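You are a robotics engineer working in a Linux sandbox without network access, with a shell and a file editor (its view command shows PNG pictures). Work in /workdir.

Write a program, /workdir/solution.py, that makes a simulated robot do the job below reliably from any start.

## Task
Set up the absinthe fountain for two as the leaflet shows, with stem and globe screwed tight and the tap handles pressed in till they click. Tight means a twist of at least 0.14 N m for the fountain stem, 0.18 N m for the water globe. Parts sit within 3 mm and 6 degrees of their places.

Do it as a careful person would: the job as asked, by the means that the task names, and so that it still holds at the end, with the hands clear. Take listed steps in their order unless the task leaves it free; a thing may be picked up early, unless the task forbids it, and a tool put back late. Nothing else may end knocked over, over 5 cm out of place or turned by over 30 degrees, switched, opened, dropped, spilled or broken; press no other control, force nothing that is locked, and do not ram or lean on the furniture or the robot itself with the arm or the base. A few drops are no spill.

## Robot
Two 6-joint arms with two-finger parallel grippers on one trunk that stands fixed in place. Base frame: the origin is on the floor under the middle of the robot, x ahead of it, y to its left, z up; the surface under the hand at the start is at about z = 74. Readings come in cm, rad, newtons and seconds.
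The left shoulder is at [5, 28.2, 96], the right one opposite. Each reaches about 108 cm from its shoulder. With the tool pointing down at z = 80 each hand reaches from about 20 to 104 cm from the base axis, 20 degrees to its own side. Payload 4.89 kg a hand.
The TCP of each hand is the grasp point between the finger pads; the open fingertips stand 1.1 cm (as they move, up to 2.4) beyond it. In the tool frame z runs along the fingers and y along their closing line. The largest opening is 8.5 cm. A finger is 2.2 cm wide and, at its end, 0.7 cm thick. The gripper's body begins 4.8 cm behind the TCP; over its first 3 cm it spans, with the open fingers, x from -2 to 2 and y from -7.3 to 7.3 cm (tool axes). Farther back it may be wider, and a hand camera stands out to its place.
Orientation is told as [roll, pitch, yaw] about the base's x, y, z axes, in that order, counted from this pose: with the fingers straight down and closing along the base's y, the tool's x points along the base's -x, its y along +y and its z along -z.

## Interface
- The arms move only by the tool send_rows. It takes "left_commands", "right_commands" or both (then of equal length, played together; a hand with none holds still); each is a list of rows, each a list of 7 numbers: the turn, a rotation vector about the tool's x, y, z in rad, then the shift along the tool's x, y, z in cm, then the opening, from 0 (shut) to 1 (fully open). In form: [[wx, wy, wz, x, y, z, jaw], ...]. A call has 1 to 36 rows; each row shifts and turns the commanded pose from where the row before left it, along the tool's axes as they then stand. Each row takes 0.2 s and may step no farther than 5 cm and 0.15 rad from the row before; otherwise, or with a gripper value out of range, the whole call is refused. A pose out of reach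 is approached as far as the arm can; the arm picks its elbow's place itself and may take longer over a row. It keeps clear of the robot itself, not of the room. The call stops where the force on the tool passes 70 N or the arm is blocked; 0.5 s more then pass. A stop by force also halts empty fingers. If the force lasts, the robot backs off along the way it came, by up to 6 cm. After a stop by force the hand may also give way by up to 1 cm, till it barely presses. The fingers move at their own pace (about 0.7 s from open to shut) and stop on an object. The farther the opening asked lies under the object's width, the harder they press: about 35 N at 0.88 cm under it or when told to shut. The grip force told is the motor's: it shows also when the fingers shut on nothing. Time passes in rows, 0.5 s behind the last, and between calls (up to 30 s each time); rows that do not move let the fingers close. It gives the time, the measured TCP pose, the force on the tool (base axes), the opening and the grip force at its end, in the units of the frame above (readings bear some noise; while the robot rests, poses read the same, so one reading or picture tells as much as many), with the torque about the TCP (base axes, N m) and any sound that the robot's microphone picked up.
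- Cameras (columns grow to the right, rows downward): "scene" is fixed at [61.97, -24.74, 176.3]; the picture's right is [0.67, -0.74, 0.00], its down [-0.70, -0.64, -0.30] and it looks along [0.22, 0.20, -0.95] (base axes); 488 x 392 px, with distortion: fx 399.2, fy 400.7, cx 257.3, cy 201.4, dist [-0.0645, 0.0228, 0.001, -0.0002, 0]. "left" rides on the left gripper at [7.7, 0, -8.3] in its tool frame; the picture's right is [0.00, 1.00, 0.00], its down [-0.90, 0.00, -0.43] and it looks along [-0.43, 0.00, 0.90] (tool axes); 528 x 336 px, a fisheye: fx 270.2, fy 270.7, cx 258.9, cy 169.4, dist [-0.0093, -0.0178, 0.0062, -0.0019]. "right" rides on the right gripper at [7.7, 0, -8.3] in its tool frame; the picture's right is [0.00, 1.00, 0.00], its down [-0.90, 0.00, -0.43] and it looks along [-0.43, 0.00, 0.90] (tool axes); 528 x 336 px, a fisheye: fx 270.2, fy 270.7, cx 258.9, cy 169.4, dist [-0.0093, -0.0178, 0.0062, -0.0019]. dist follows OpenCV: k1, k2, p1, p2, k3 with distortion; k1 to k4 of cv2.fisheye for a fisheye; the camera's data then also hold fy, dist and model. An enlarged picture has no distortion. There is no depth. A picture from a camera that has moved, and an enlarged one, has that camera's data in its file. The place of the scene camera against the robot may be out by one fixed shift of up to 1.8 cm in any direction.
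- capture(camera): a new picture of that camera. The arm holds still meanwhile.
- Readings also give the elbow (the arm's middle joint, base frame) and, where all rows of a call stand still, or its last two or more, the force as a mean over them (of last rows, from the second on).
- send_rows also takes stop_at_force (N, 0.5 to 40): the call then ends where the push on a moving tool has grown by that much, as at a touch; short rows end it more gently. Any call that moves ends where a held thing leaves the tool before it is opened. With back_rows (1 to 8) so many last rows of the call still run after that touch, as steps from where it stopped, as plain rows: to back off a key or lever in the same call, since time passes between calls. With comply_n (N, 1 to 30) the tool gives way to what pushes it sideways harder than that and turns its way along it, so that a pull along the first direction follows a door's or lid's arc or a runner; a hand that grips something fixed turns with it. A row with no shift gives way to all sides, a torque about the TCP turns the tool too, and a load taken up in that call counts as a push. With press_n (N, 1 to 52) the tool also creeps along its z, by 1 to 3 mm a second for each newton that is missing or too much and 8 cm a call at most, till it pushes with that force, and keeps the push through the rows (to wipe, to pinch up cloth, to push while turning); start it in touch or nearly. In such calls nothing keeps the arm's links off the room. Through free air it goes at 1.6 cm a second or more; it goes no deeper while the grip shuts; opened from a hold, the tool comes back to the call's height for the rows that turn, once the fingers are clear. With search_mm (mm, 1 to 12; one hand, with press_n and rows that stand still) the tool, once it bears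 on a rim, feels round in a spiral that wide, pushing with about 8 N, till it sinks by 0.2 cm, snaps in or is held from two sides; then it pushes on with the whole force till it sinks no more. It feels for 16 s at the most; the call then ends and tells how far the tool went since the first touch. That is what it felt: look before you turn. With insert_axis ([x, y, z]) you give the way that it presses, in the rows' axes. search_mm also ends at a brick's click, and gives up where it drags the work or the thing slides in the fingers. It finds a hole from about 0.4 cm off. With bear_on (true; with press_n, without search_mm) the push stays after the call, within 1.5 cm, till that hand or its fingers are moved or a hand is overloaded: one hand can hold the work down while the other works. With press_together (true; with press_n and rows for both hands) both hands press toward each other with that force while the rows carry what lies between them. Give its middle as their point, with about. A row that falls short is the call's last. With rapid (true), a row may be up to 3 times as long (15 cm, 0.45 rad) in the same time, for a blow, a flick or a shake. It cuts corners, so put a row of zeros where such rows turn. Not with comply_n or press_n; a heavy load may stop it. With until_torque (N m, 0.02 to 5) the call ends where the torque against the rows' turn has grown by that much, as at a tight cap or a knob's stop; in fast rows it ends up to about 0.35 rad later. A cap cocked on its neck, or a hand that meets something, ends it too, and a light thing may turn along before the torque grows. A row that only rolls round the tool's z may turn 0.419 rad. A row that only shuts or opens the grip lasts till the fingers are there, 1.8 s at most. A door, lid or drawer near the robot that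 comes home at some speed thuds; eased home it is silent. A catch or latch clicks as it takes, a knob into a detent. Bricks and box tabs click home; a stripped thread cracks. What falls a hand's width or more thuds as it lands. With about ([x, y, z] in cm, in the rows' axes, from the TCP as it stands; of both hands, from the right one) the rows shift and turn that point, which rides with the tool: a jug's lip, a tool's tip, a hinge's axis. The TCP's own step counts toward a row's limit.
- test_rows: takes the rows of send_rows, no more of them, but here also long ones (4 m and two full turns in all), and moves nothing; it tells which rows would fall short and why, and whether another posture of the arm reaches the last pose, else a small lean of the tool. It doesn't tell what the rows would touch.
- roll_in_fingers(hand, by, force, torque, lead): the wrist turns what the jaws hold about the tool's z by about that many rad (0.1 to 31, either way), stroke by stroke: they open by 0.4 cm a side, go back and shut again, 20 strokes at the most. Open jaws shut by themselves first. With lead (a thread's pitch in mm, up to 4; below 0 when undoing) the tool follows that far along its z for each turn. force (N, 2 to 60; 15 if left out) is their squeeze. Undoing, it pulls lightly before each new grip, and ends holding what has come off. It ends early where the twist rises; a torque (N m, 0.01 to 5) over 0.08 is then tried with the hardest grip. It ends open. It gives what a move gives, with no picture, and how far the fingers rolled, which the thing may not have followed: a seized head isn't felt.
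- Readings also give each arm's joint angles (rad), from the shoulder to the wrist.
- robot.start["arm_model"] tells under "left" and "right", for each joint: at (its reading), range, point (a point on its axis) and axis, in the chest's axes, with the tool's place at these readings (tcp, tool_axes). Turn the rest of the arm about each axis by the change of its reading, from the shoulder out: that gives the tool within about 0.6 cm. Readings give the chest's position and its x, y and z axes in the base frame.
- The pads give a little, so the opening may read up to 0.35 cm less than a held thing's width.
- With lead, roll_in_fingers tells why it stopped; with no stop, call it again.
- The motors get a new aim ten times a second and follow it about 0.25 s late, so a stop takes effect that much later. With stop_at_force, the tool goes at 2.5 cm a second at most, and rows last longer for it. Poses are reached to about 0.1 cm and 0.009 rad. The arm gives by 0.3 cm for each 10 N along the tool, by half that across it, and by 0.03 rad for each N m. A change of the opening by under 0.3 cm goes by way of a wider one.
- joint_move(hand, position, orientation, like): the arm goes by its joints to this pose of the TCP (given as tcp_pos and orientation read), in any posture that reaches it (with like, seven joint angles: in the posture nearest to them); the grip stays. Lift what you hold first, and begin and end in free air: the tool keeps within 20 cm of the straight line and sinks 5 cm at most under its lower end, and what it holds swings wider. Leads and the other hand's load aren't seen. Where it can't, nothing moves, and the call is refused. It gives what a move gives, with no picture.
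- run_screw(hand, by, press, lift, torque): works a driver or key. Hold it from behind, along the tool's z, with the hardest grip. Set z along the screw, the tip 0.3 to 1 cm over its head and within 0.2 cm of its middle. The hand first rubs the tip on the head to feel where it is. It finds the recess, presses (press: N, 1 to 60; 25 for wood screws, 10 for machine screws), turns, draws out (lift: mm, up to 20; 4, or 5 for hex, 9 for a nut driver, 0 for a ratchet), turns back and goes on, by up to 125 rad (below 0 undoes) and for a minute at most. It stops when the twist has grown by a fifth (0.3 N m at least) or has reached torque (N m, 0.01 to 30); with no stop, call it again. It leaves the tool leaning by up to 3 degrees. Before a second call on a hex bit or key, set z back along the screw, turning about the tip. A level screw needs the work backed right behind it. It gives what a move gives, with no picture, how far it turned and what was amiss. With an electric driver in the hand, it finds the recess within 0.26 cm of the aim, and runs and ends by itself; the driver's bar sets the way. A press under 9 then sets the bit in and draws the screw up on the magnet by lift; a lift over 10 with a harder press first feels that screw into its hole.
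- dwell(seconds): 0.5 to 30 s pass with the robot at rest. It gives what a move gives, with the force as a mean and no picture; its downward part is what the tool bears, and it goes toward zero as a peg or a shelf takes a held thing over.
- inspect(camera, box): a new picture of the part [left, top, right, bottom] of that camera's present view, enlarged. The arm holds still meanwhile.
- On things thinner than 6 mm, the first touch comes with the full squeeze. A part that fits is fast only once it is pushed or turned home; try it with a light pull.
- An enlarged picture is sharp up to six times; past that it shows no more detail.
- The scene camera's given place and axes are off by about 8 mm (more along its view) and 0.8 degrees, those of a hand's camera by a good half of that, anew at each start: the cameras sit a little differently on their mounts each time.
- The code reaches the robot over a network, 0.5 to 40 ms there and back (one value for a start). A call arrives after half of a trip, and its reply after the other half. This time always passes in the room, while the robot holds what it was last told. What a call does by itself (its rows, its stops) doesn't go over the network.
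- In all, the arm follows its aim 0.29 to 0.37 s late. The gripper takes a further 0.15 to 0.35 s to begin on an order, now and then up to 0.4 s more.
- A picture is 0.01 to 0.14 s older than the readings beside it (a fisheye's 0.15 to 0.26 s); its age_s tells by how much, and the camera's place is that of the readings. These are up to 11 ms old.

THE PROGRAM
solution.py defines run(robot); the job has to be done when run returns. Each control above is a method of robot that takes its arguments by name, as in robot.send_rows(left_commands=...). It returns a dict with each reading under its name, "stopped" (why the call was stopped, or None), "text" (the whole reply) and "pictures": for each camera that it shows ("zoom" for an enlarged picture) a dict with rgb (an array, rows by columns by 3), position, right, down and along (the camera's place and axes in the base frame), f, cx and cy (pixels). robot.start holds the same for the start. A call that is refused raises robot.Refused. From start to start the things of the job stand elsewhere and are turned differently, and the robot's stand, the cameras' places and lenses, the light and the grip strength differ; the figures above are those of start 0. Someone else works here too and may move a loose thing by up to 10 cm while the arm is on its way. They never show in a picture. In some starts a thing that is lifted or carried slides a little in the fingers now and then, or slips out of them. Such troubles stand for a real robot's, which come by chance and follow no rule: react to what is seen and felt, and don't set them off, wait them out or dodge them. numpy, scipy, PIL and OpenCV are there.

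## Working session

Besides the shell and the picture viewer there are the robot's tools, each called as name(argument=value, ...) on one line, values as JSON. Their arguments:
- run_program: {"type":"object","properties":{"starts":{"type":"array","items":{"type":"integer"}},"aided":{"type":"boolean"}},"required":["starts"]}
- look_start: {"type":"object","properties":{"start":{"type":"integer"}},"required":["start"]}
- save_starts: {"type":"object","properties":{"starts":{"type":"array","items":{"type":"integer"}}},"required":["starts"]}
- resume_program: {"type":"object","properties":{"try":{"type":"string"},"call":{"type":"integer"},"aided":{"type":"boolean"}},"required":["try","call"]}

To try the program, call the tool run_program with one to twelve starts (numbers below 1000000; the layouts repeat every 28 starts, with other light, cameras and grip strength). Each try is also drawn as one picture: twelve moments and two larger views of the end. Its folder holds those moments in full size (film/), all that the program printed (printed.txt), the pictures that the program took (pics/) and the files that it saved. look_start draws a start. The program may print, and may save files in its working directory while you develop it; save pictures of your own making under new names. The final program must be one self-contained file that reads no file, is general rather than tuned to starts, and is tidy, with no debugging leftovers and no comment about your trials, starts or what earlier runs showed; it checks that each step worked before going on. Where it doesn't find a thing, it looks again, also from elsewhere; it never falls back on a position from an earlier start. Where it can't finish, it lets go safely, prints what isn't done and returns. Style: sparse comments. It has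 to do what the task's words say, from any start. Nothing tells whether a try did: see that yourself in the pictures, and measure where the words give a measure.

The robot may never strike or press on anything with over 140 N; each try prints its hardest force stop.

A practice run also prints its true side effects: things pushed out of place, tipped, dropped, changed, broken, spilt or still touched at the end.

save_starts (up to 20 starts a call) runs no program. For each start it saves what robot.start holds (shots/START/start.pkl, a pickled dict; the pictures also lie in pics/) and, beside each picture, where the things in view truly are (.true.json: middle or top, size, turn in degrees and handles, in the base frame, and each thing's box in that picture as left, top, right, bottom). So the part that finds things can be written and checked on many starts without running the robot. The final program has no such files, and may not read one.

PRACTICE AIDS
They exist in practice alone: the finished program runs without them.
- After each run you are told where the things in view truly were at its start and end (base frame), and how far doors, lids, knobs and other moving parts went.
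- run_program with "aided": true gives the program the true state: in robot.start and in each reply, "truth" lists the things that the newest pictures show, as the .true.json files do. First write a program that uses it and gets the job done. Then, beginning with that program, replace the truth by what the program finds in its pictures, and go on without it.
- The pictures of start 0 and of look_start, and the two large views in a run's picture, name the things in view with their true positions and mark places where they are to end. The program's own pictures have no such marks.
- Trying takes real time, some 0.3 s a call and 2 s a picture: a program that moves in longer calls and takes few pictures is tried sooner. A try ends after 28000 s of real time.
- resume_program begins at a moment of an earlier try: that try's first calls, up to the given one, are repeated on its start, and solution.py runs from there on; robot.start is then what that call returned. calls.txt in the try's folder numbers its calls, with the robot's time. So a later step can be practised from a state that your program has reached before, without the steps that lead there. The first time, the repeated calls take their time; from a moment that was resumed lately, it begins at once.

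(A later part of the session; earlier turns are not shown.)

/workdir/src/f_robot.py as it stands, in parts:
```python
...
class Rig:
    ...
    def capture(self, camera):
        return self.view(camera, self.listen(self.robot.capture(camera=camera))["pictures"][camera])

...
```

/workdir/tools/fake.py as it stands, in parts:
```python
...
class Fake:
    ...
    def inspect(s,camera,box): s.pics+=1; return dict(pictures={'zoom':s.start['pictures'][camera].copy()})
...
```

```bash
cd /workdir && python - <<'E'
from PIL import Image
P='runs/020_start34/pics/'
f=['048_zoom','060_right','064_right','077_zoom','080_zoom','084_zoom']
M=Image.new('RGB',(1584,1056))
for k,n in enumerate(f):
    i=Image.open(P+n+'.png'); i.thumbnail((528,528)); M.paste(i,((k%3)*528,(k//3)*528))
M.save('/tmp/m34.png')
E
cat src/h_survey.py
```

```text
# ---------------------------------------------------------------- looking round

RAISED = TABLE_Z + 1.2
STANDS, ON_STAND = (0, 0, TABLE_Z), (0, 0, RAISED)
# The grid step for a search; the tilts about x and y and heights at which a thing is laid out; those it may fall into.
RESTS = {
    "board": (1, [STANDS], []),
    "drying block": (0.7, [STANDS], []),
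    "basket": (0.5, [STANDS], [(82, 0, TABLE_Z), (180, 0, TABLE_Z)]),
    "lid": (0.5, [STANDS], [(127, 0, TABLE_Z)]),
    "stem": (0.5, [ON_STAND, STANDS], [(90, 0, TABLE_Z)]),
    "glass": (0.5, [STANDS], [(88, 0, TABLE_Z)]),
    "spoon": (0.6, [ON_STAND], [STANDS]),
    "spoon rest": (0.7, [STANDS], []),
    "bar": (0.5, [STANDS], [(90, 0, TABLE_Z), (180, 0, TABLE_Z)]),
    "globe": (1, [STANDS, ON_STAND, (54, 0, TABLE_Z), (71, 0, TABLE_Z)], []),
    "sugar": (0.4, [STANDS], []),
    "handle": (0.4, [STANDS], [(106, 0, TABLE_Z), (0, 68, TABLE_Z)]),
}
PAIRS = ("glass", "spoon", "sugar", "handle")
FURNITURE = ("board", "drying block", "spoon rest")


def home(hand):
    return pose((41, 23.5 * side_of(hand), 124), tool_axes(-0.42 * side_of(hand), 0.45))


def go_home(rig, hands=HANDS):
    away = [hand for hand in hands if norm(rig.arms[hand].T[:3, 3] - home(hand)[:3, 3]) > 1]
    away.sort(key=lambda hand: rig.arms[hand].T[0, 3])
    for hand in [hand for hand in away if not rig.reach(hand, home(hand), rig.world)]:
        rig.travel(hand, home(hand))
    for arm in (rig.arms[hand] for hand in hands):
        if arm.opening < FULL_OPENING:
            rig.jaws(arm.hand, FULL_OPENING)


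def vantage(rig, world, hand, target, ranges, dip, eyes=(), skip=()):
    """Takes a hand to where its camera looks down at a point by about dip, and from another side than the eyes."""
    poses, q = world.viewpoints(hand, target, ranges, skip, range(-8, 90, 12))
    sight = target - (poses @ MOUNT)[:, :3, 3]
    far = np.linalg.norm(sight, axis=1)
    cost = far / 30 + 2 * np.abs(sight[:, 2] / far + math.sin(dip)) + 0.3 * np.abs(q - rig.arms[hand].joints()).max(1)
    if len(eyes) and len(poses):
        cost -= 2.5 * np.linalg.norm(np.cross(unit(sight)[:, None], unit(target - eyes)), axis=-1).min(1)
    return any(rig.reach(hand, poses[k], world.but(arms_apart=1.5)) for k in np.argsort(cost)[:12:3])


def freedom_of(thing):
    return LYING if thing.lies() else FLAT


def on_floors(world, cells):
    """The cells, each raised to the plate or board that it lies over."""
    for floor in (thing for thing in world.things if thing.kind in FLOORS):
        plate = floor.shape.solids[0]
        over = polygon_distance(apply(inv(floor.T), cells), plate.corners) < 0
        cells = cells + np.outer(over, plate.z1 * UP)
    return cells


def find(world, views, kind, step, rests, count, centre=None, reach=0.0, yaws=None):
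    """Likely things of a kind with how well they match, the best first."""
    shape, cells, rough = SHAPES[kind], table_cells(world, step, centre, reach), []
    views = [view.without(world.things) for view in views]
    floors = on_floors(world, cells)
    for x, y, z in rests:
        spots = cells if z > TABLE_Z else floors[floors[:, 2] == 0] if centre is None else floors
        rough += candidates(world, views, kind, resting(shape, (rad(x), rad(y), 0), z), spots, step, count, yaws)
    found = []
    for score, T in sorted(rough, key=lambda c: -c[0])[:count + len(rests) - 1]:
        thing = Thing(kind, T)
        found.append((0.65 * fit(world, views, thing, freedom_of(thing), 0.6 * step) + 0.35 * score, thing))
    return sorted(found, key=lambda f: -f[0])


def sweep(rig, x, y):
    """Both hands go to mirrored places high over the table and take a picture."""
    rig.follow({hand: between(arm.aim, pose((x, y * side_of(hand), 111), TOOL_DOWN), 3.5, 0.1)
                for hand, arm in rig.arms.items()}, still=3)
    return [rig.capture(hand) for hand in HANDS]


def lay_out(rig, views):
    """Finds the table, the leaflet and the base."""
    world = rig.world
    world.things, world.table = [], find_table(views + [rig.capture("scene")])
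    if world.table is None:
        return False
    yaws = yaw_of(world.table) + np.radians(np.arange(-125, -54, 5))
    for kind, step, turns in (("leaflet", 2, yaws), ("base", 1.2, None)):
        world.things += [thing for score, thing in find(world, views, kind, step, [STANDS], 2, yaws=turns)[:1]
                         if score > FAINT]
    return len(world.things) == 2


def calibrate_on_base(rig, views):
    """Both cameras look at the base from several sides. Returns their wide pictures."""
    world, base = rig.world.but(floor=TABLE_Z + 20), rig.world.one("base")
    calibrate(world, views, [base], 0.8)
    wide, close = [], []
    for hand in HANDS:
        poses, q = world.viewpoints(hand, base.middle(), (30, 35, 40), [base], rolls=(-50, 0, 50))
        order = np.argsort(np.abs(q - rig.arms[hand].joints()).max(1))
        order = order[np.abs(q[order, 5]) < 2]
        poses, q = poses[order], q[order]
        if not len(poses):
            raise Trouble(f"the {hand} hand cannot get near the base")
        for n, k in enumerate(sorted(spread(poses[:, :3, :3].reshape(-1, 9), 4), key=lambda k: q[k, 5])):
            if rig.reach(hand, poses[k], world):
                close.append(rig.zoom(hand, base.skin()))
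                if n in (0, 3):
                    wide.append(rig.capture(hand))
        if not rig.reach(hand, home(hand), world):
            raise Trouble(f"there is no free way for the {hand} arm")
    for view in views:
        view.layers.clear()
    calibrate(world, views + wide + close, [base], 0.6)
    return wide


def list_parts(world, views):
    table = Thing("table", world.table)
    if fit(world, views, table, FLAT, 2.0) > FAINT:
        world.table = table.T
    for kind, (step, rests, _) in RESTS.items():
        wanted, doubtful = 2 if kind in PAIRS else 1, []
        for score, thing in find(world, views, kind, step, rests, wanted + 2):
            alone = all(twin.distance(thing.skin(), 0.3).min() > 0.25 for twin in world.all(kind))
            if alone and score < CLEAR:
                doubtful.append(thing.middle())
            elif alone and len(world.all(kind)) < wanted:
                world.things.append(thing)
        if kind not in FURNITURE:
            world.missing += [(kind, hint) for hint in [*doubtful, None, None][:wanted - len(world.all(kind))]]


def survey(rig):
    world = rig.world
    rig.follow({hand: between(arm.aim, pose((*arm.T[:2, 3], 111), TOOL_DOWN), 3, 0.1)
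                for hand, arm in rig.arms.items()}, still=0)
    views = sweep(rig, 64, 15) + sweep(rig, 84, 24) + sweep(rig, 44, 22)
    if not lay_out(rig, views):
        views += sweep(rig, 54, 30) + sweep(rig, 74, 14) + sweep(rig, 44, 26)
        if not lay_out(rig, views):
            raise Trouble("the table with the base and the leaflet was not found")
    list_parts(world, views + calibrate_on_base(rig, views))


def views_of(rig, world, target, ranges, dip, count, shoot):
    """Pictures of a point from several sides, by the nearer hand first."""
    views = []
    for hand in sorted(HANDS, key=lambda hand: norm(arm_foot(hand) - target)):
        if len(views) < count:
            for _ in range(2):
                if vantage(rig, world, hand, target, ranges, dip, np.array([view.T[:3, 3] for view in views])):
                    views.append(shoot(hand))
            rig.reach(hand, home(hand), world)
    return views


def guesses(world, views, kind, centre):
    """How a stray thing may stand, lie or lean near a point: lists of guesses, one for each likely place."""
    step, rests, fallen = RESTS[kind]
    found = find(world, views, kind, step, rests + fallen, 3, centre, 24)
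    if found and found[0][0] < 0.4:
        views = [view.without(world.things) for view in views]
        found += [leaning(world, views, thing) for _, thing in found]
    things = [thing for _, thing in sorted(found, key=lambda f: -f[0])]
    while things:
        near = [t for t in things if norm(t.middle() - things[0].middle()) < t.shape.radius / 2 + 1]
        things = [t for t in things if t not in near]
        yield near[:5]


def overlap(thing, others):
    """How deep a thing reaches into the table or into the others."""
    skin = thing.skin()
    return -min(skin[:, 2].min() - TABLE_Z, *[t.distance(skin, 0.1).min() for t in others], 0)


def matches(world, views, guess):
    """The guess fitted to close pictures, as resting and as leaning on something, with the shares."""
    resting_thing, leaning_thing = copy.copy(guess), copy.copy(guess)
    return [(measure(world, views, resting_thing, freedom_of(guess)), resting_thing),
            (fit(world, views, leaning_thing, LEANING, 0.4) - 0.05, leaning_thing)]


def confirm(rig, world, things):
    """Looks closely at the place of some guesses; returns the one that is borne out, if any."""
    skin = np.vstack([thing.skin() for thing in things])
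    views = views_of(rig, world, things[0].middle(), (24, 32, 42), 0.8, 2, lambda hand: rig.zoom(hand, skin))
    if not views:
        return None
    if things[0].kind == "bar":
        things = things + [Thing("bar", turned(t.T, math.pi * t.T[:3, 0], t.middle())) for t in things[:2]]
    found = [match for guess in things for match in matches(world, views, guess)]
    share, thing = max(found, key=lambda f: f[0])
    if 0.15 < share < 0.42:
        found += matches(world, views, leaning(world, [view.without(world.things) for view in views], thing)[1])
    fixed = [t for t in world.things if t.placed or t.kind not in RESTS]
    found = [(share - 0.1 * (overlap(thing, world.things) > 0.4), thing) for share, thing in found
             if overlap(thing, fixed) < 0.4]
    return max([(CLEAR, None), *found], key=lambda f: f[0])[1]


def search(rig, kind, last):
    """Looks for a thing round where it was last seen, then all over the table."""
    world = rig.world.but(floor=TABLE_Z + SHAPES[kind].box[1, 2] + 1.5)
    areas = list(apply(world.table, [(x, y, 0) for x in (-17, 17) for y in (0, 32, -32)]))
    groups = [areas] if last is None else [[vec(*last[:2], TABLE_Z)], sorted(areas, key=lambda area: norm(area - last))]
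    for dip, centre in (look for group in groups for look in itertools.product((1.2, 0.8), group)):
        views = views_of(rig, world, centre, (34, 42, 54), dip, 4, rig.capture)
        for things in itertools.islice(guesses(world, views, kind, centre), 3) if views else ():
            thing = confirm(rig, world, things)
            if thing is not None:
                return thing
    raise Missing(f"the {kind} was not found")


def carry_along(world, before):
    """The parts on the base have moved as it has."""
    base = world.one("base")
    for thing in world.standing():
        if thing.placed:
            thing.T = base.T @ inv(before) @ thing.T


def check_base(rig, wide):
    """Follows the base where the work, or somebody else, has shifted it."""
    world, base = rig.world, rig.world.one("base")
    views, before = [rig.zoom(hand, base.skin()) for hand in HANDS], base.T
    level = base.T = pose((*before[:2, 3], TABLE_Z), rot_z(yaw_of(before)))
    share = measure(world, views, base, FLAT, widest=0.5)
    if share < 1.5 * FAINT:
        others = world.but(things=[t for t in world.things if t is not base and not t.placed])
        for _, found in find(others, wide, "base", 1.2, [STANDS], 2, base.middle(), 14):
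            better = fit(others, views, found, FLAT, 0.5)
            if better > share:
                share, base.T = better, found.T
    if np.abs(base.skin() - apply(level, base.shape.skin)).max() < 0.2:
        base.T = level
    carry_along(world, before)


def is_gone(thing, views):
    """Whether the bare table shows through the place where the thing is taken to be."""
    core = thing.shape.core
    probes = apply(thing.T, core) if core else thing.skin()[spread(thing.skin(), 12)]
    return covered(views, probes, 0.8 if core else 0.3).mean() < 0.35
```

View /tmp/m34.png

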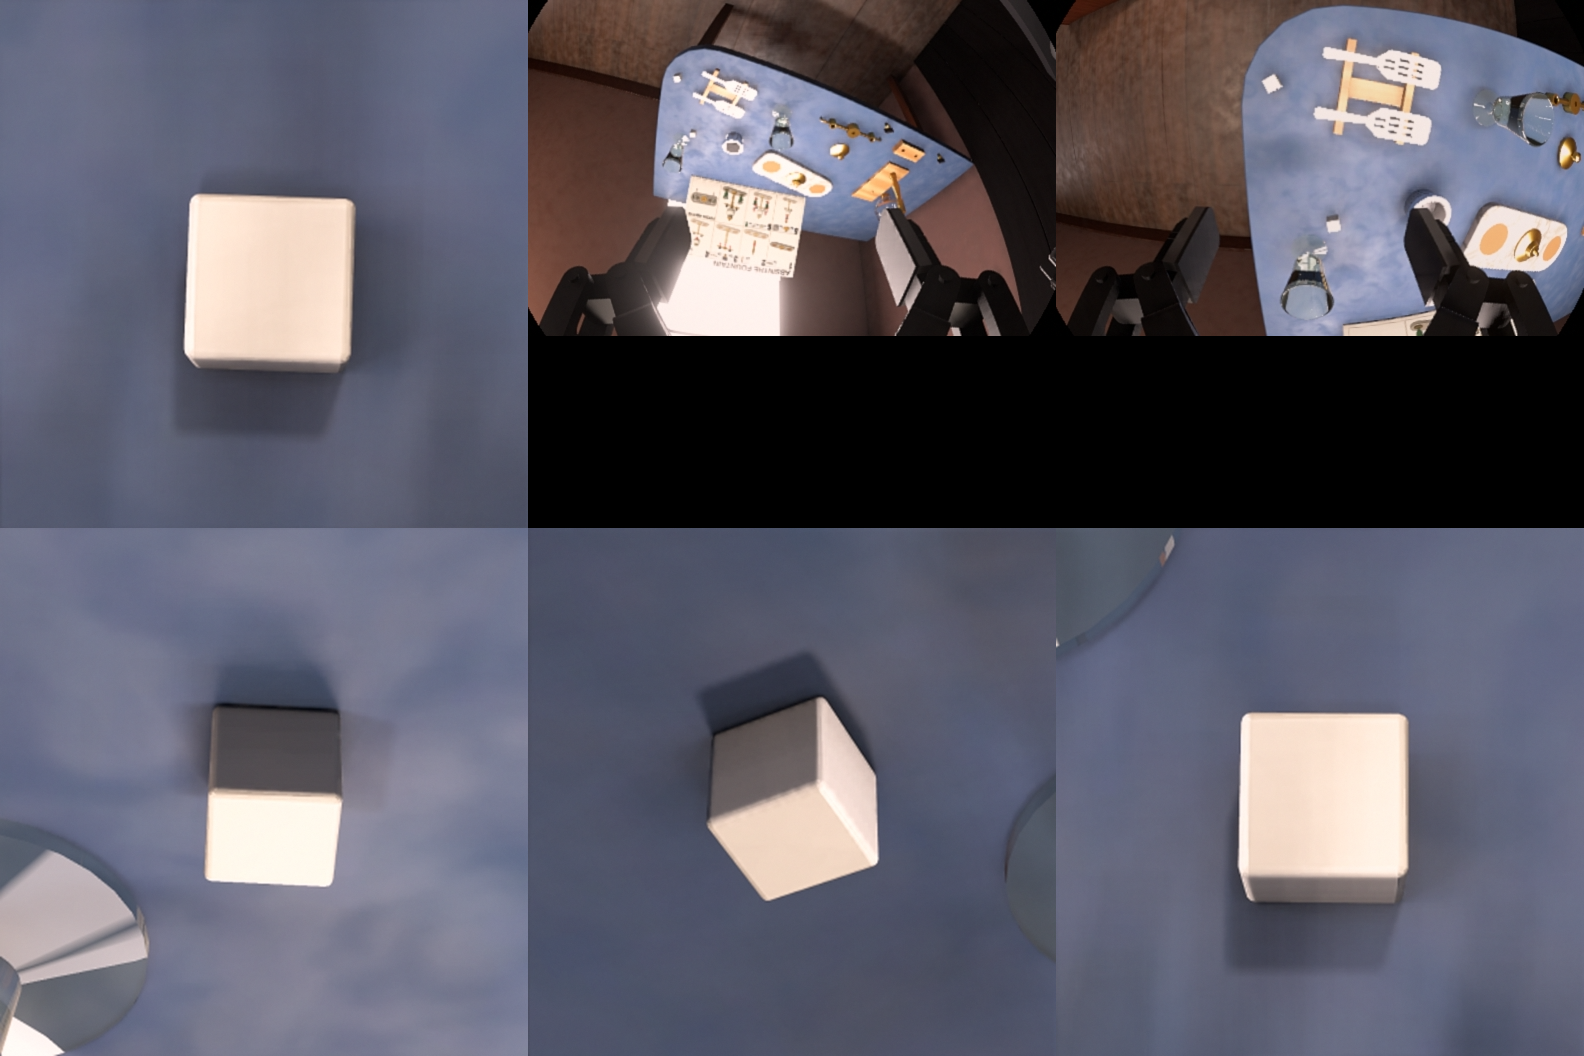

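```bash
cd /workdir && cat > solution.py <<'E'
def run(robot):
    print(robot.start["text"])
    for k in range(3):
        r = robot.dwell(seconds=0.5)
        print(r["right_gripper_width"], r["right_gripper_force"], r["right_ft_force"], r["right_tcp_pos"])
    robot.capture(camera="right")
    robot.inspect(camera="right", box=[200,180,330,310])
E
```

```text
(no output)
```

resume_program(try="020_start34", call=42, aided=true)

```text
start 34: the program ran to its end; ended at 86 s after 5 calls; force stops 0; side effects: none; picture: runs/021_start34/film.png
truly, at the start (base frame, cm): fountain base middle [95.1, 4.4, 76.6], turned 76.0 degrees; tap crossbar middle [69.8, 9.5, 75.1], turned -87.0 degrees; ice basket middle [86.9, -18.9, 75.9], turned -167.0 degrees; fountain lid middle [78.5, 10.8, 76.0], turned -27.0 degrees; absinthe glass middle [93.7, -33.9, 79.3], turned -155.0 degrees; slotted spoon middle [69.1, -25.4, 75.3], turned -98.0 degrees; sugar cube middle [84.3, -33.3, 74.8], turned -166.0 degrees; absinthe glass middle [73.2, -10.2, 79.3], turned -172.0 degrees; slotted spoon middle [75.9, -26.3, 75.3], turned -98.0 degrees; sugar cube middle [71.7, -38.0, 74.8], turned -62.0 degrees; fountain stem middle [80.2, 33.8, 84.3], turned -2.0 degrees; tap handle middle [63.9, 17.3, 75.9], turned -51.0 degrees; tap handle middle [65.6, 43.4, 75.9], turned 131.0 degrees; water globe middle [93.0, 41.7, 80.7], turned 178.0 degrees; spoon rest middle [72.5, -26.1, 74.6], turned -98.0 degrees; drying block middle [68.8, 31.0, 75.0], turned -90.0 degrees
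truly, at the end (base frame, cm): fountain base middle [95.1, 4.4, 76.6], turned 76.0 degrees; tap crossbar middle [69.8, 9.5, 75.1], turned -87.0 degrees; ice basket middle [86.9, -18.9, 75.9], turned -167.0 degrees; fountain lid middle [78.5, 10.8, 76.0], turned -27.0 degrees; absinthe glass middle [93.7, -33.9, 79.3], turned -155.0 degrees; slotted spoon middle [69.1, -25.4, 75.3], turned -98.0 degrees; sugar cube middle [89.0, -30.7, 74.8], turned -168.0 degrees; absinthe glass middle [73.2, -10.2, 79.3], turned -172.0 degrees; slotted spoon middle [75.9, -26.3, 75.3], turned -98.0 degrees; sugar cube middle [71.7, -38.0, 74.8], turned -62.0 degrees; fountain stem middle [80.2, 33.8, 84.3], turned -2.0 degrees; tap handle middle [63.9, 17.3, 75.9], turned -51.0 degrees; tap handle middle [65.6, 43.4, 75.9], turned 131.0 degrees; water globe middle [93.0, 41.7, 80.7], turned 178.0 degrees; spoon rest middle [72.5, -26.1, 74.6], turned -98.0 degrees; leaflet middle [117.5, -6.3, 87.3], turned -85.0 degrees
time: 82.4
left_tcp_pos: [40.94, 23.74, 123.95]
left_orientation: [0.0, -0.453, -0.421]
left_ft_force: [-0.2, -0.7, 0.4]
left_mean force: [0.14, 0.08, 0.05]
left_ft_torque: [-0.01, -0.01, -0.03]
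left_gripper_width: 8.52
left_gripper_force: 0.1
left_joint angles: [0.021, -0.536, 0.0, 1.873, 1.759, 1.4, -0.363]
left_elbow: [-15.62, 42.11, 132.28]
right_tcp_pos: [84.05, -32.6, 77.01]
right_orientation: [-0.005, 0.524, 1.822]
right_ft_force: [-0.4, 0.3, 0.3]
right_mean force: [-0.05, 0.05, 0.04]
right_ft_torque: [0.02, -0.01, -0.02]
right_gripper_width: 1.23
right_gripper_force: 0.0
right_joint angles: [0.101, 0.969, 0.0, 1.232, 2.292, 2.086, -1.747]
right_elbow: [40.76, -37.69, 120.1]
right joints allow a turn about the tool's z of: [4.712, -1.222]
chest position: [0.01, -0.01, 95.99]
chest axes: [[1.0, 0.0, 0.0], [0.0, 1.0, 0.0], [0.0, 0.0, 1.0]]
1.23 0.1 [-0.1, -0.4, 0.3] [84.05, -32.6, 77.0]
1.23 0.0 [0.8, -0.9, 0.5] [84.05, -32.6, 77.01]
1.23 0.0 [-0.3, 0.4, 0.7] [84.05, -32.6, 77.0]
```

```bash
cd /workdir && cat src/*.py > solution.py && md5sum solution.py; ls runs | tail -3
```

```text
8179cfbcbc04feb77f077eb47e40db18  solution.py
020_start44
020_start48
021_start34
```

run_program(starts=[32,36,31,33,35,37])

```text
start 32: the program ran to its end; ended at 1201 s after 609 calls; force stops 0; side effects: none; picture: runs/022_start32/film.png
truly, at the start (base frame, cm): fountain base middle [83.0, -8.0, 76.6], turned -180.0 degrees; tap crossbar middle [92.9, 5.8, 75.1], turned 159.0 degrees; ice basket middle [75.4, 4.6, 75.9], turned -22.0 degrees; fountain lid middle [72.2, -19.8, 76.0], turned -71.0 degrees; absinthe glass middle [62.6, -11.8, 79.3], turned -1.0 degrees; slotted spoon middle [62.6, 12.8, 75.3], turned 171.0 degrees; sugar cube middle [84.6, -18.3, 74.8], turned 102.0 degrees; absinthe glass middle [48.7, -10.1, 79.3], turned -154.0 degrees; slotted spoon middle [61.5, 6.1, 75.3], turned 171.0 degrees; sugar cube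 middle [80.1, -20.6, 74.8], turned 131.0 degrees; fountain stem middle [106.5, -10.4, 84.3], turned -89.0 degrees; tap handle middle [96.5, 14.5, 75.9], turned 149.0 degrees; tap handle middle [86.7, 14.2, 75.9], turned -32.0 degrees; water globe middle [104.6, -29.7, 80.7], turned 85.0 degrees; leaflet middle [75.9, -37.2, 87.3], turned 178.0 degrees; spoon rest middle [61.8, 9.5, 74.6], turned 171.0 degrees
truly, at the end (base frame, cm): fountain base middle [83.1, -8.2, 76.6], turned 180.0 degrees; tap crossbar middle [83.2, -8.2, 94.1], turned 174.0 degrees; ice basket middle [75.4, 4.6, 75.9], turned -22.0 degrees; fountain lid middle [72.2, -19.8, 76.0], turned -71.0 degrees; absinthe glass middle [62.6, -11.8, 79.3], turned -1.0 degrees; slotted spoon middle [62.6, 12.8, 75.3], turned 171.0 degrees; sugar cube middle [62.0, -3.0, 74.8], turned 89.0 degrees; absinthe glass middle [48.7, -10.1, 79.3], turned -154.0 degrees; slotted spoon middle [61.5, 6.1, 75.3], turned 171.0 degrees; sugar cube middle [56.0, -6.1, 74.8], turned 91.0 degrees; fountain stem middle [83.1, -8.2, 87.2], turned -45.0 degrees; tap handle middle [76.8, -7.6, 95.5], turned 175.0 degrees; tap handle middle [89.5, -8.8, 95.5], turned -7.0 degrees; water globe middle [83.1, -8.2, 102.0], turned 180.0 degrees
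At the bar: no hand can get at the bar
At the bar: no hand can get at the bar
At the bar: no hand can get at the bar
At the bar: no hand can get at the bar
At the bar: no hand can get at the bar
At the bar: no hand can get at the bar
At the bar: no hand can get at the bar
At the bar: no hand can get at the bar
At the bar: no hand can get at the bar
At the bar: no hand can get at the bar
At the bar: no hand can get at the bar
At the bar: no hand can get at the bar
At the bar: no hand can get at the bar
Not done: bar, globe, basket, lid, glass, glass, spoon, spoon, sugar, sugar

start 36: the program ran to its end; ended at 1400 s after 730 calls; force stops 0; side effects: none; picture: runs/022_start36/film.png
truly, at the start (base frame, cm): fountain base middle [70.9, -10.1, 76.6], turned -179.0 degrees; tap crossbar middle [82.4, 3.0, 75.1], turned 13.0 degrees; ice basket middle [67.4, 13.0, 75.9], turned -78.0 degrees; fountain lid middle [67.2, 2.2, 76.0], turned -101.0 degrees; absinthe glass middle [34.7, 2.4, 79.3], turned -172.0 degrees; slotted spoon middle [47.0, 8.4, 75.3], turned -174.0 degrees; sugar cube middle [41.1, -11.0, 74.8], turned -42.0 degrees; absinthe glass middle [50.8, -16.3, 79.3], turned -74.0 degrees; slotted spoon middle [47.7, 1.6, 75.3], turned -174.0 degrees; sugar cube middle [58.4, 7.0, 74.8], turned 64.0 degrees; fountain stem middle [97.9, -11.5, 84.3], turned -63.0 degrees; tap handle middle [85.1, 13.5, 75.9], turned 23.0 degrees; tap handle middle [94.3, 12.3, 75.9], turned 58.0 degrees; water globe middle [106.4, -7.7, 80.7], turned 35.0 degrees; leaflet middle [59.6, -36.7, 87.3], turned 178.0 degrees; spoon rest middle [47.1, 5.0, 74.6], turned -174.0 degrees
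truly, at the end (base frame, cm): fountain base middle [70.8, -10.2, 76.6], turned -179.0 degrees; tap crossbar middle [70.7, -10.2, 94.1], turned 2.0 degrees; ice basket middle [70.7, -10.2, 107.7], turned -165.0 degrees; fountain lid middle [70.6, -10.2, 110.9], turned 149.0 degrees; absinthe glass middle [61.0, -10.2, 81.1], turned 58.0 degrees; slotted spoon middle [60.9, -7.5, 86.5], turned 90.0 degrees; sugar cube middle [61.0, -10.2, 87.4], turned 1.0 degrees; absinthe glass middle [80.5, -10.1, 81.1], turned 133.0 degrees; slotted spoon middle [80.5, -7.4, 86.5], turned 91.0 degrees; sugar cube middle [80.4, -10.1, 87.4], turned 91.0 degrees; fountain stem middle [70.8, -10.2, 87.2], turned -32.0 degrees; tap handle middle [77.1, -9.9, 95.5], turned 1.0 degrees; tap handle middle [64.3, -10.4, 95.5], turned 2.0 degrees; water globe middle [70.8, -10.2, 102.0], turned -152.0 degrees
At the globe: the globe is no longer where it was seen
The fountain is set up.

start 31: the program ran to its end; ended at 1237 s after 620 calls; force stops 0; side effects: none; picture: runs/022_start31/film.png
truly, at the start (base frame, cm): fountain base middle [84.8, -4.0, 76.6], turned -85.0 degrees; tap crossbar middle [64.0, 9.1, 75.1], turned 87.0 degrees; ice basket middle [71.4, 10.6, 75.9], turned 170.0 degrees; fountain lid middle [69.4, -12.3, 76.0], turned -20.0 degrees; absinthe glass middle [86.0, -27.9, 79.3], turned 116.0 degrees; slotted spoon middle [64.2, -32.6, 75.3], turned -78.0 degrees; sugar cube middle [98.2, -14.4, 74.8], turned 75.0 degrees; absinthe glass middle [97.5, -28.5, 79.3], turned 47.0 degrees; slotted spoon middle [70.8, -31.2, 75.3], turned -78.0 degrees; sugar cube middle [71.5, -3.7, 74.8], turned 170.0 degrees; fountain stem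 middle [83.3, 19.3, 84.3], turned 22.0 degrees; tap handle middle [59.3, 35.2, 75.9], turned 113.0 degrees; tap handle middle [60.0, -13.0, 75.9], turned 24.0 degrees; water globe middle [94.8, 18.7, 81.9], turned -77.0 degrees; spoon rest middle [67.6, -32.1, 74.6], turned -78.0 degrees; drying block middle [63.8, 26.0, 75.0], turned -90.0 degrees
truly, at the end (base frame, cm): fountain base middle [84.8, -4.1, 76.6], turned -86.0 degrees; tap crossbar middle [84.8, -4.1, 94.1], turned 94.0 degrees; ice basket middle [84.8, -4.0, 107.7], turned 171.0 degrees; fountain lid middle [84.8, -4.0, 110.9], turned 16.0 degrees; absinthe glass middle [85.5, -13.7, 81.1], turned 151.0 degrees; slotted spoon middle [81.4, 5.4, 86.5], turned -176.0 degrees; sugar cube middle [85.4, -13.7, 87.4], turned 94.0 degrees; absinthe glass middle [84.1, 5.5, 81.1], turned 20.0 degrees; slotted spoon middle [82.7, -14.0, 86.5], turned -176.0 degrees; sugar cube middle [84.0, 5.6, 87.4], turned 94.0 degrees; fountain stem middle [84.8, -4.1, 87.2], turned 54.0 degrees; tap handle middle [84.3, 2.3, 95.5], turned -87.0 degrees; tap handle middle [85.2, -10.5, 95.5], turned 93.0 degrees; water globe middle [84.8, -4.1, 102.0], turned -51.0 degrees; back bar lamp switch rocker middle [67.0, 58.5, 119.3], turned to 7.0 degrees (shut -7.0, open 7.0)
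truly, parts that move: back bar lamp switch rocker turns from -7 (shut) to 7 (open) degrees: 7 at the start, 7 to 7 on the way, 7 at the end
The fountain is set up.

start 33: the program ran to its end; ended at 1424 s after 701 calls; force stops 0; side effects: none; picture: runs/022_start33/film.png
truly, at the start (base frame, cm): fountain base middle [83.6, 6.1, 76.6], turned -97.0 degrees; tap crossbar middle [69.8, 17.4, 75.1], turned -82.0 degrees; ice basket middle [61.7, 0.5, 75.9], turned 101.0 degrees; fountain lid middle [70.8, -0.2, 76.0], turned -21.0 degrees; absinthe glass middle [77.3, -21.8, 79.3], turned -168.0 degrees; slotted spoon middle [62.6, -16.6, 75.3], turned -85.0 degrees; sugar cube middle [83.4, -30.1, 74.8], turned -45.0 degrees; absinthe glass middle [88.7, -15.8, 79.3], turned -112.0 degrees; slotted spoon middle [69.4, -15.9, 75.3], turned -85.0 degrees; sugar cube middle [94.1, 4.3, 74.8], turned 131.0 degrees; fountain stem middle [84.0, 35.3, 84.3], turned -2.0 degrees; tap handle middle [93.7, 44.0, 75.9], turned 169.0 degrees; tap handle middle [84.5, 26.1, 75.9], turned -99.0 degrees; water globe middle [93.3, 30.5, 81.9], turned 1.0 degrees; drying block middle [63.8, 36.0, 75.0], turned -90.0 degrees; spoon rest middle [66.1, -16.5, 74.6], turned -85.0 degrees
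truly, at the end (base frame, cm): fountain base middle [83.5, 6.1, 76.6], turned -97.0 degrees; tap crossbar middle [83.6, 6.1, 94.1], turned 83.0 degrees; ice basket middle [83.5, 6.3, 107.7], turned 36.0 degrees; fountain lid middle [83.5, 6.3, 110.9], turned -61.0 degrees; absinthe glass middle [82.4, -3.5, 81.1], turned -139.0 degrees; slotted spoon middle [79.7, -3.2, 86.5], turned 174.0 degrees; sugar cube middle [82.4, -3.4, 87.4], turned -6.0 degrees; absinthe glass middle [84.7, 15.8, 81.1], turned -158.0 degrees; slotted spoon middle [82.0, 16.2, 86.5], turned 173.0 degrees; sugar cube middle [84.6, 15.8, 87.4], turned -9.0 degrees; fountain stem middle [83.5, 6.1, 87.2], turned 23.0 degrees; tap handle middle [82.7, -0.2, 95.5], turned 82.0 degrees; tap handle middle [84.4, 12.5, 95.5], turned -97.0 degrees; water globe middle [83.5, 6.1, 102.0], turned 13.0 degrees
The fountain is set up.

start 35: the program ran to its end; ended at 1535 s after 716 calls; force stops 0; side effects: none; picture: runs/022_start35/film.png
truly, at the start (base frame, cm): fountain base middle [83.0, -2.0, 76.6], turned -90.0 degrees; tap crossbar middle [63.1, 4.2, 75.1], turned 79.0 degrees; ice basket middle [63.7, -17.5, 75.9], turned -160.0 degrees; fountain lid middle [72.9, -10.6, 76.0], turned 3.0 degrees; absinthe glass middle [77.5, -22.2, 79.3], turned 18.0 degrees; slotted spoon middle [61.1, -30.0, 75.3], turned -88.0 degrees; sugar cube middle [95.9, -21.3, 74.8], turned -143.0 degrees; absinthe glass middle [97.2, -1.0, 79.3], turned 168.0 degrees; slotted spoon middle [67.9, -29.8, 75.3], turned -88.0 degrees; sugar cube middle [82.0, -31.7, 74.8], turned 121.0 degrees; fountain stem middle [80.0, 23.0, 84.3], turned 11.0 degrees; tap handle middle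 [66.5, 35.2, 75.9], turned 128.0 degrees; tap handle middle [69.5, 6.7, 75.9], turned 101.0 degrees; water globe middle [91.6, 34.4, 80.7], turned -149.0 degrees; drying block middle [63.8, 26.0, 75.0], turned -90.0 degrees; spoon rest middle [64.5, -30.1, 74.6], turned -88.0 degrees
truly, at the end (base frame, cm): fountain base middle [82.9, -2.1, 76.6], turned -90.0 degrees; tap crossbar middle [82.8, -2.1, 94.1], turned -89.0 degrees; ice basket middle [82.8, -2.2, 107.7], turned 151.0 degrees; fountain lid middle [82.8, -2.2, 110.9], turned 5.0 degrees; absinthe glass middle [82.8, -11.8, 81.1], turned 30.0 degrees; slotted spoon middle [80.1, 7.6, 86.5], turned 179.0 degrees; sugar cube middle [82.7, -11.8, 87.4], turned -88.0 degrees; absinthe glass middle [82.9, 7.6, 81.1], turned -126.0 degrees; slotted spoon middle [80.1, -11.8, 86.5], turned 179.0 degrees; sugar cube middle [82.9, 7.6, 87.4], turned 90.0 degrees; fountain stem middle [82.9, -2.1, 87.2], turned 21.0 degrees; tap handle middle [82.8, 4.3, 95.5], turned -90.0 degrees; tap handle middle [82.9, -8.5, 95.5], turned 91.0 degrees; water globe middle [82.9, -2.1, 102.0], turned -133.0 degrees; back bar lamp switch rocker middle [67.0, 58.5, 119.3], turned to 7.0 degrees (shut -7.0, open 7.0)
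truly, parts that move: back bar lamp switch rocker turns from -7 (shut) to 7 (open) degrees: 7 at the start, 7 to 7 on the way, 7 at the end
At the bar: the bar is no longer where it was seen
At the bar: the bar slipped out of the fingers
At the glass: the left arm was stopped on its way: stopped in row 9 (left hand): the held thing left the tool; the commanded pose is now the measured one
At the glass: the glass slipped out of the fingers
At the glass: the glass does not come away
At the glass: the glass slipped out of the fingers
The fountain is set up.

start 37: the program ran to its end; ended at 1317 s after 653 calls; force stops 0; side effects: none; picture: runs/022_start37/film.png
truly, at the start (base frame, cm): fountain base middle [94.7, 10.9, 76.6], turned -84.0 degrees; tap crossbar middle [69.8, 11.6, 75.1], turned -85.0 degrees; ice basket middle [74.0, -5.4, 75.9], turned 13.0 degrees; fountain lid middle [83.6, -15.5, 76.0], turned 44.0 degrees; absinthe glass middle [93.4, -21.1, 79.3], turned -3.0 degrees; slotted spoon middle [66.7, -18.5, 75.3], turned -96.0 degrees; sugar cube middle [76.9, 8.8, 74.8], turned 77.0 degrees; absinthe glass middle [92.3, -30.6, 79.3], turned 5.0 degrees; slotted spoon middle [73.5, -19.3, 75.3], turned -96.0 degrees; sugar cube middle [84.5, -7.9, 74.8], turned -58.0 degrees; fountain stem middle [81.7, 35.7, 84.3], turned -1.0 degrees; tap handle middle [89.4, 49.5, 75.9], turned -60.0 degrees; tap handle middle [63.9, 5.2, 75.9], turned 128.0 degrees; water globe middle [101.4, 35.2, 80.7], turned 78.0 degrees; drying block middle [68.8, 36.0, 75.0], turned -90.0 degrees; spoon rest middle [70.1, -19.2, 74.6], turned -96.0 degrees
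truly, at the end (base frame, cm): fountain base middle [94.7, 10.9, 76.6], turned -85.0 degrees; tap crossbar middle [94.7, 10.8, 94.1], turned -85.0 degrees; ice basket middle [94.7, 10.8, 107.7], turned -26.0 degrees; fountain lid middle [94.7, 10.8, 110.9], turned 16.0 degrees; absinthe glass middle [95.7, 1.3, 81.1], turned 84.0 degrees; slotted spoon middle [91.1, 20.3, 86.5], turned -174.0 degrees; sugar cube middle [93.8, 20.5, 87.4], turned 4.0 degrees; absinthe glass middle [93.8, 20.4, 81.1], turned -57.0 degrees; slotted spoon middle [93.0, 1.0, 86.5], turned -175.0 degrees; sugar cube middle [95.7, 1.3, 87.4], turned 6.0 degrees; fountain stem middle [94.7, 10.9, 87.2], turned 14.0 degrees; tap handle middle [94.2, 17.2, 95.5], turned 95.0 degrees; tap handle middle [95.3, 4.4, 95.5], turned 96.0 degrees; water globe middle [94.7, 10.9, 102.0], turned 95.0 degrees
The fountain is set up.
```

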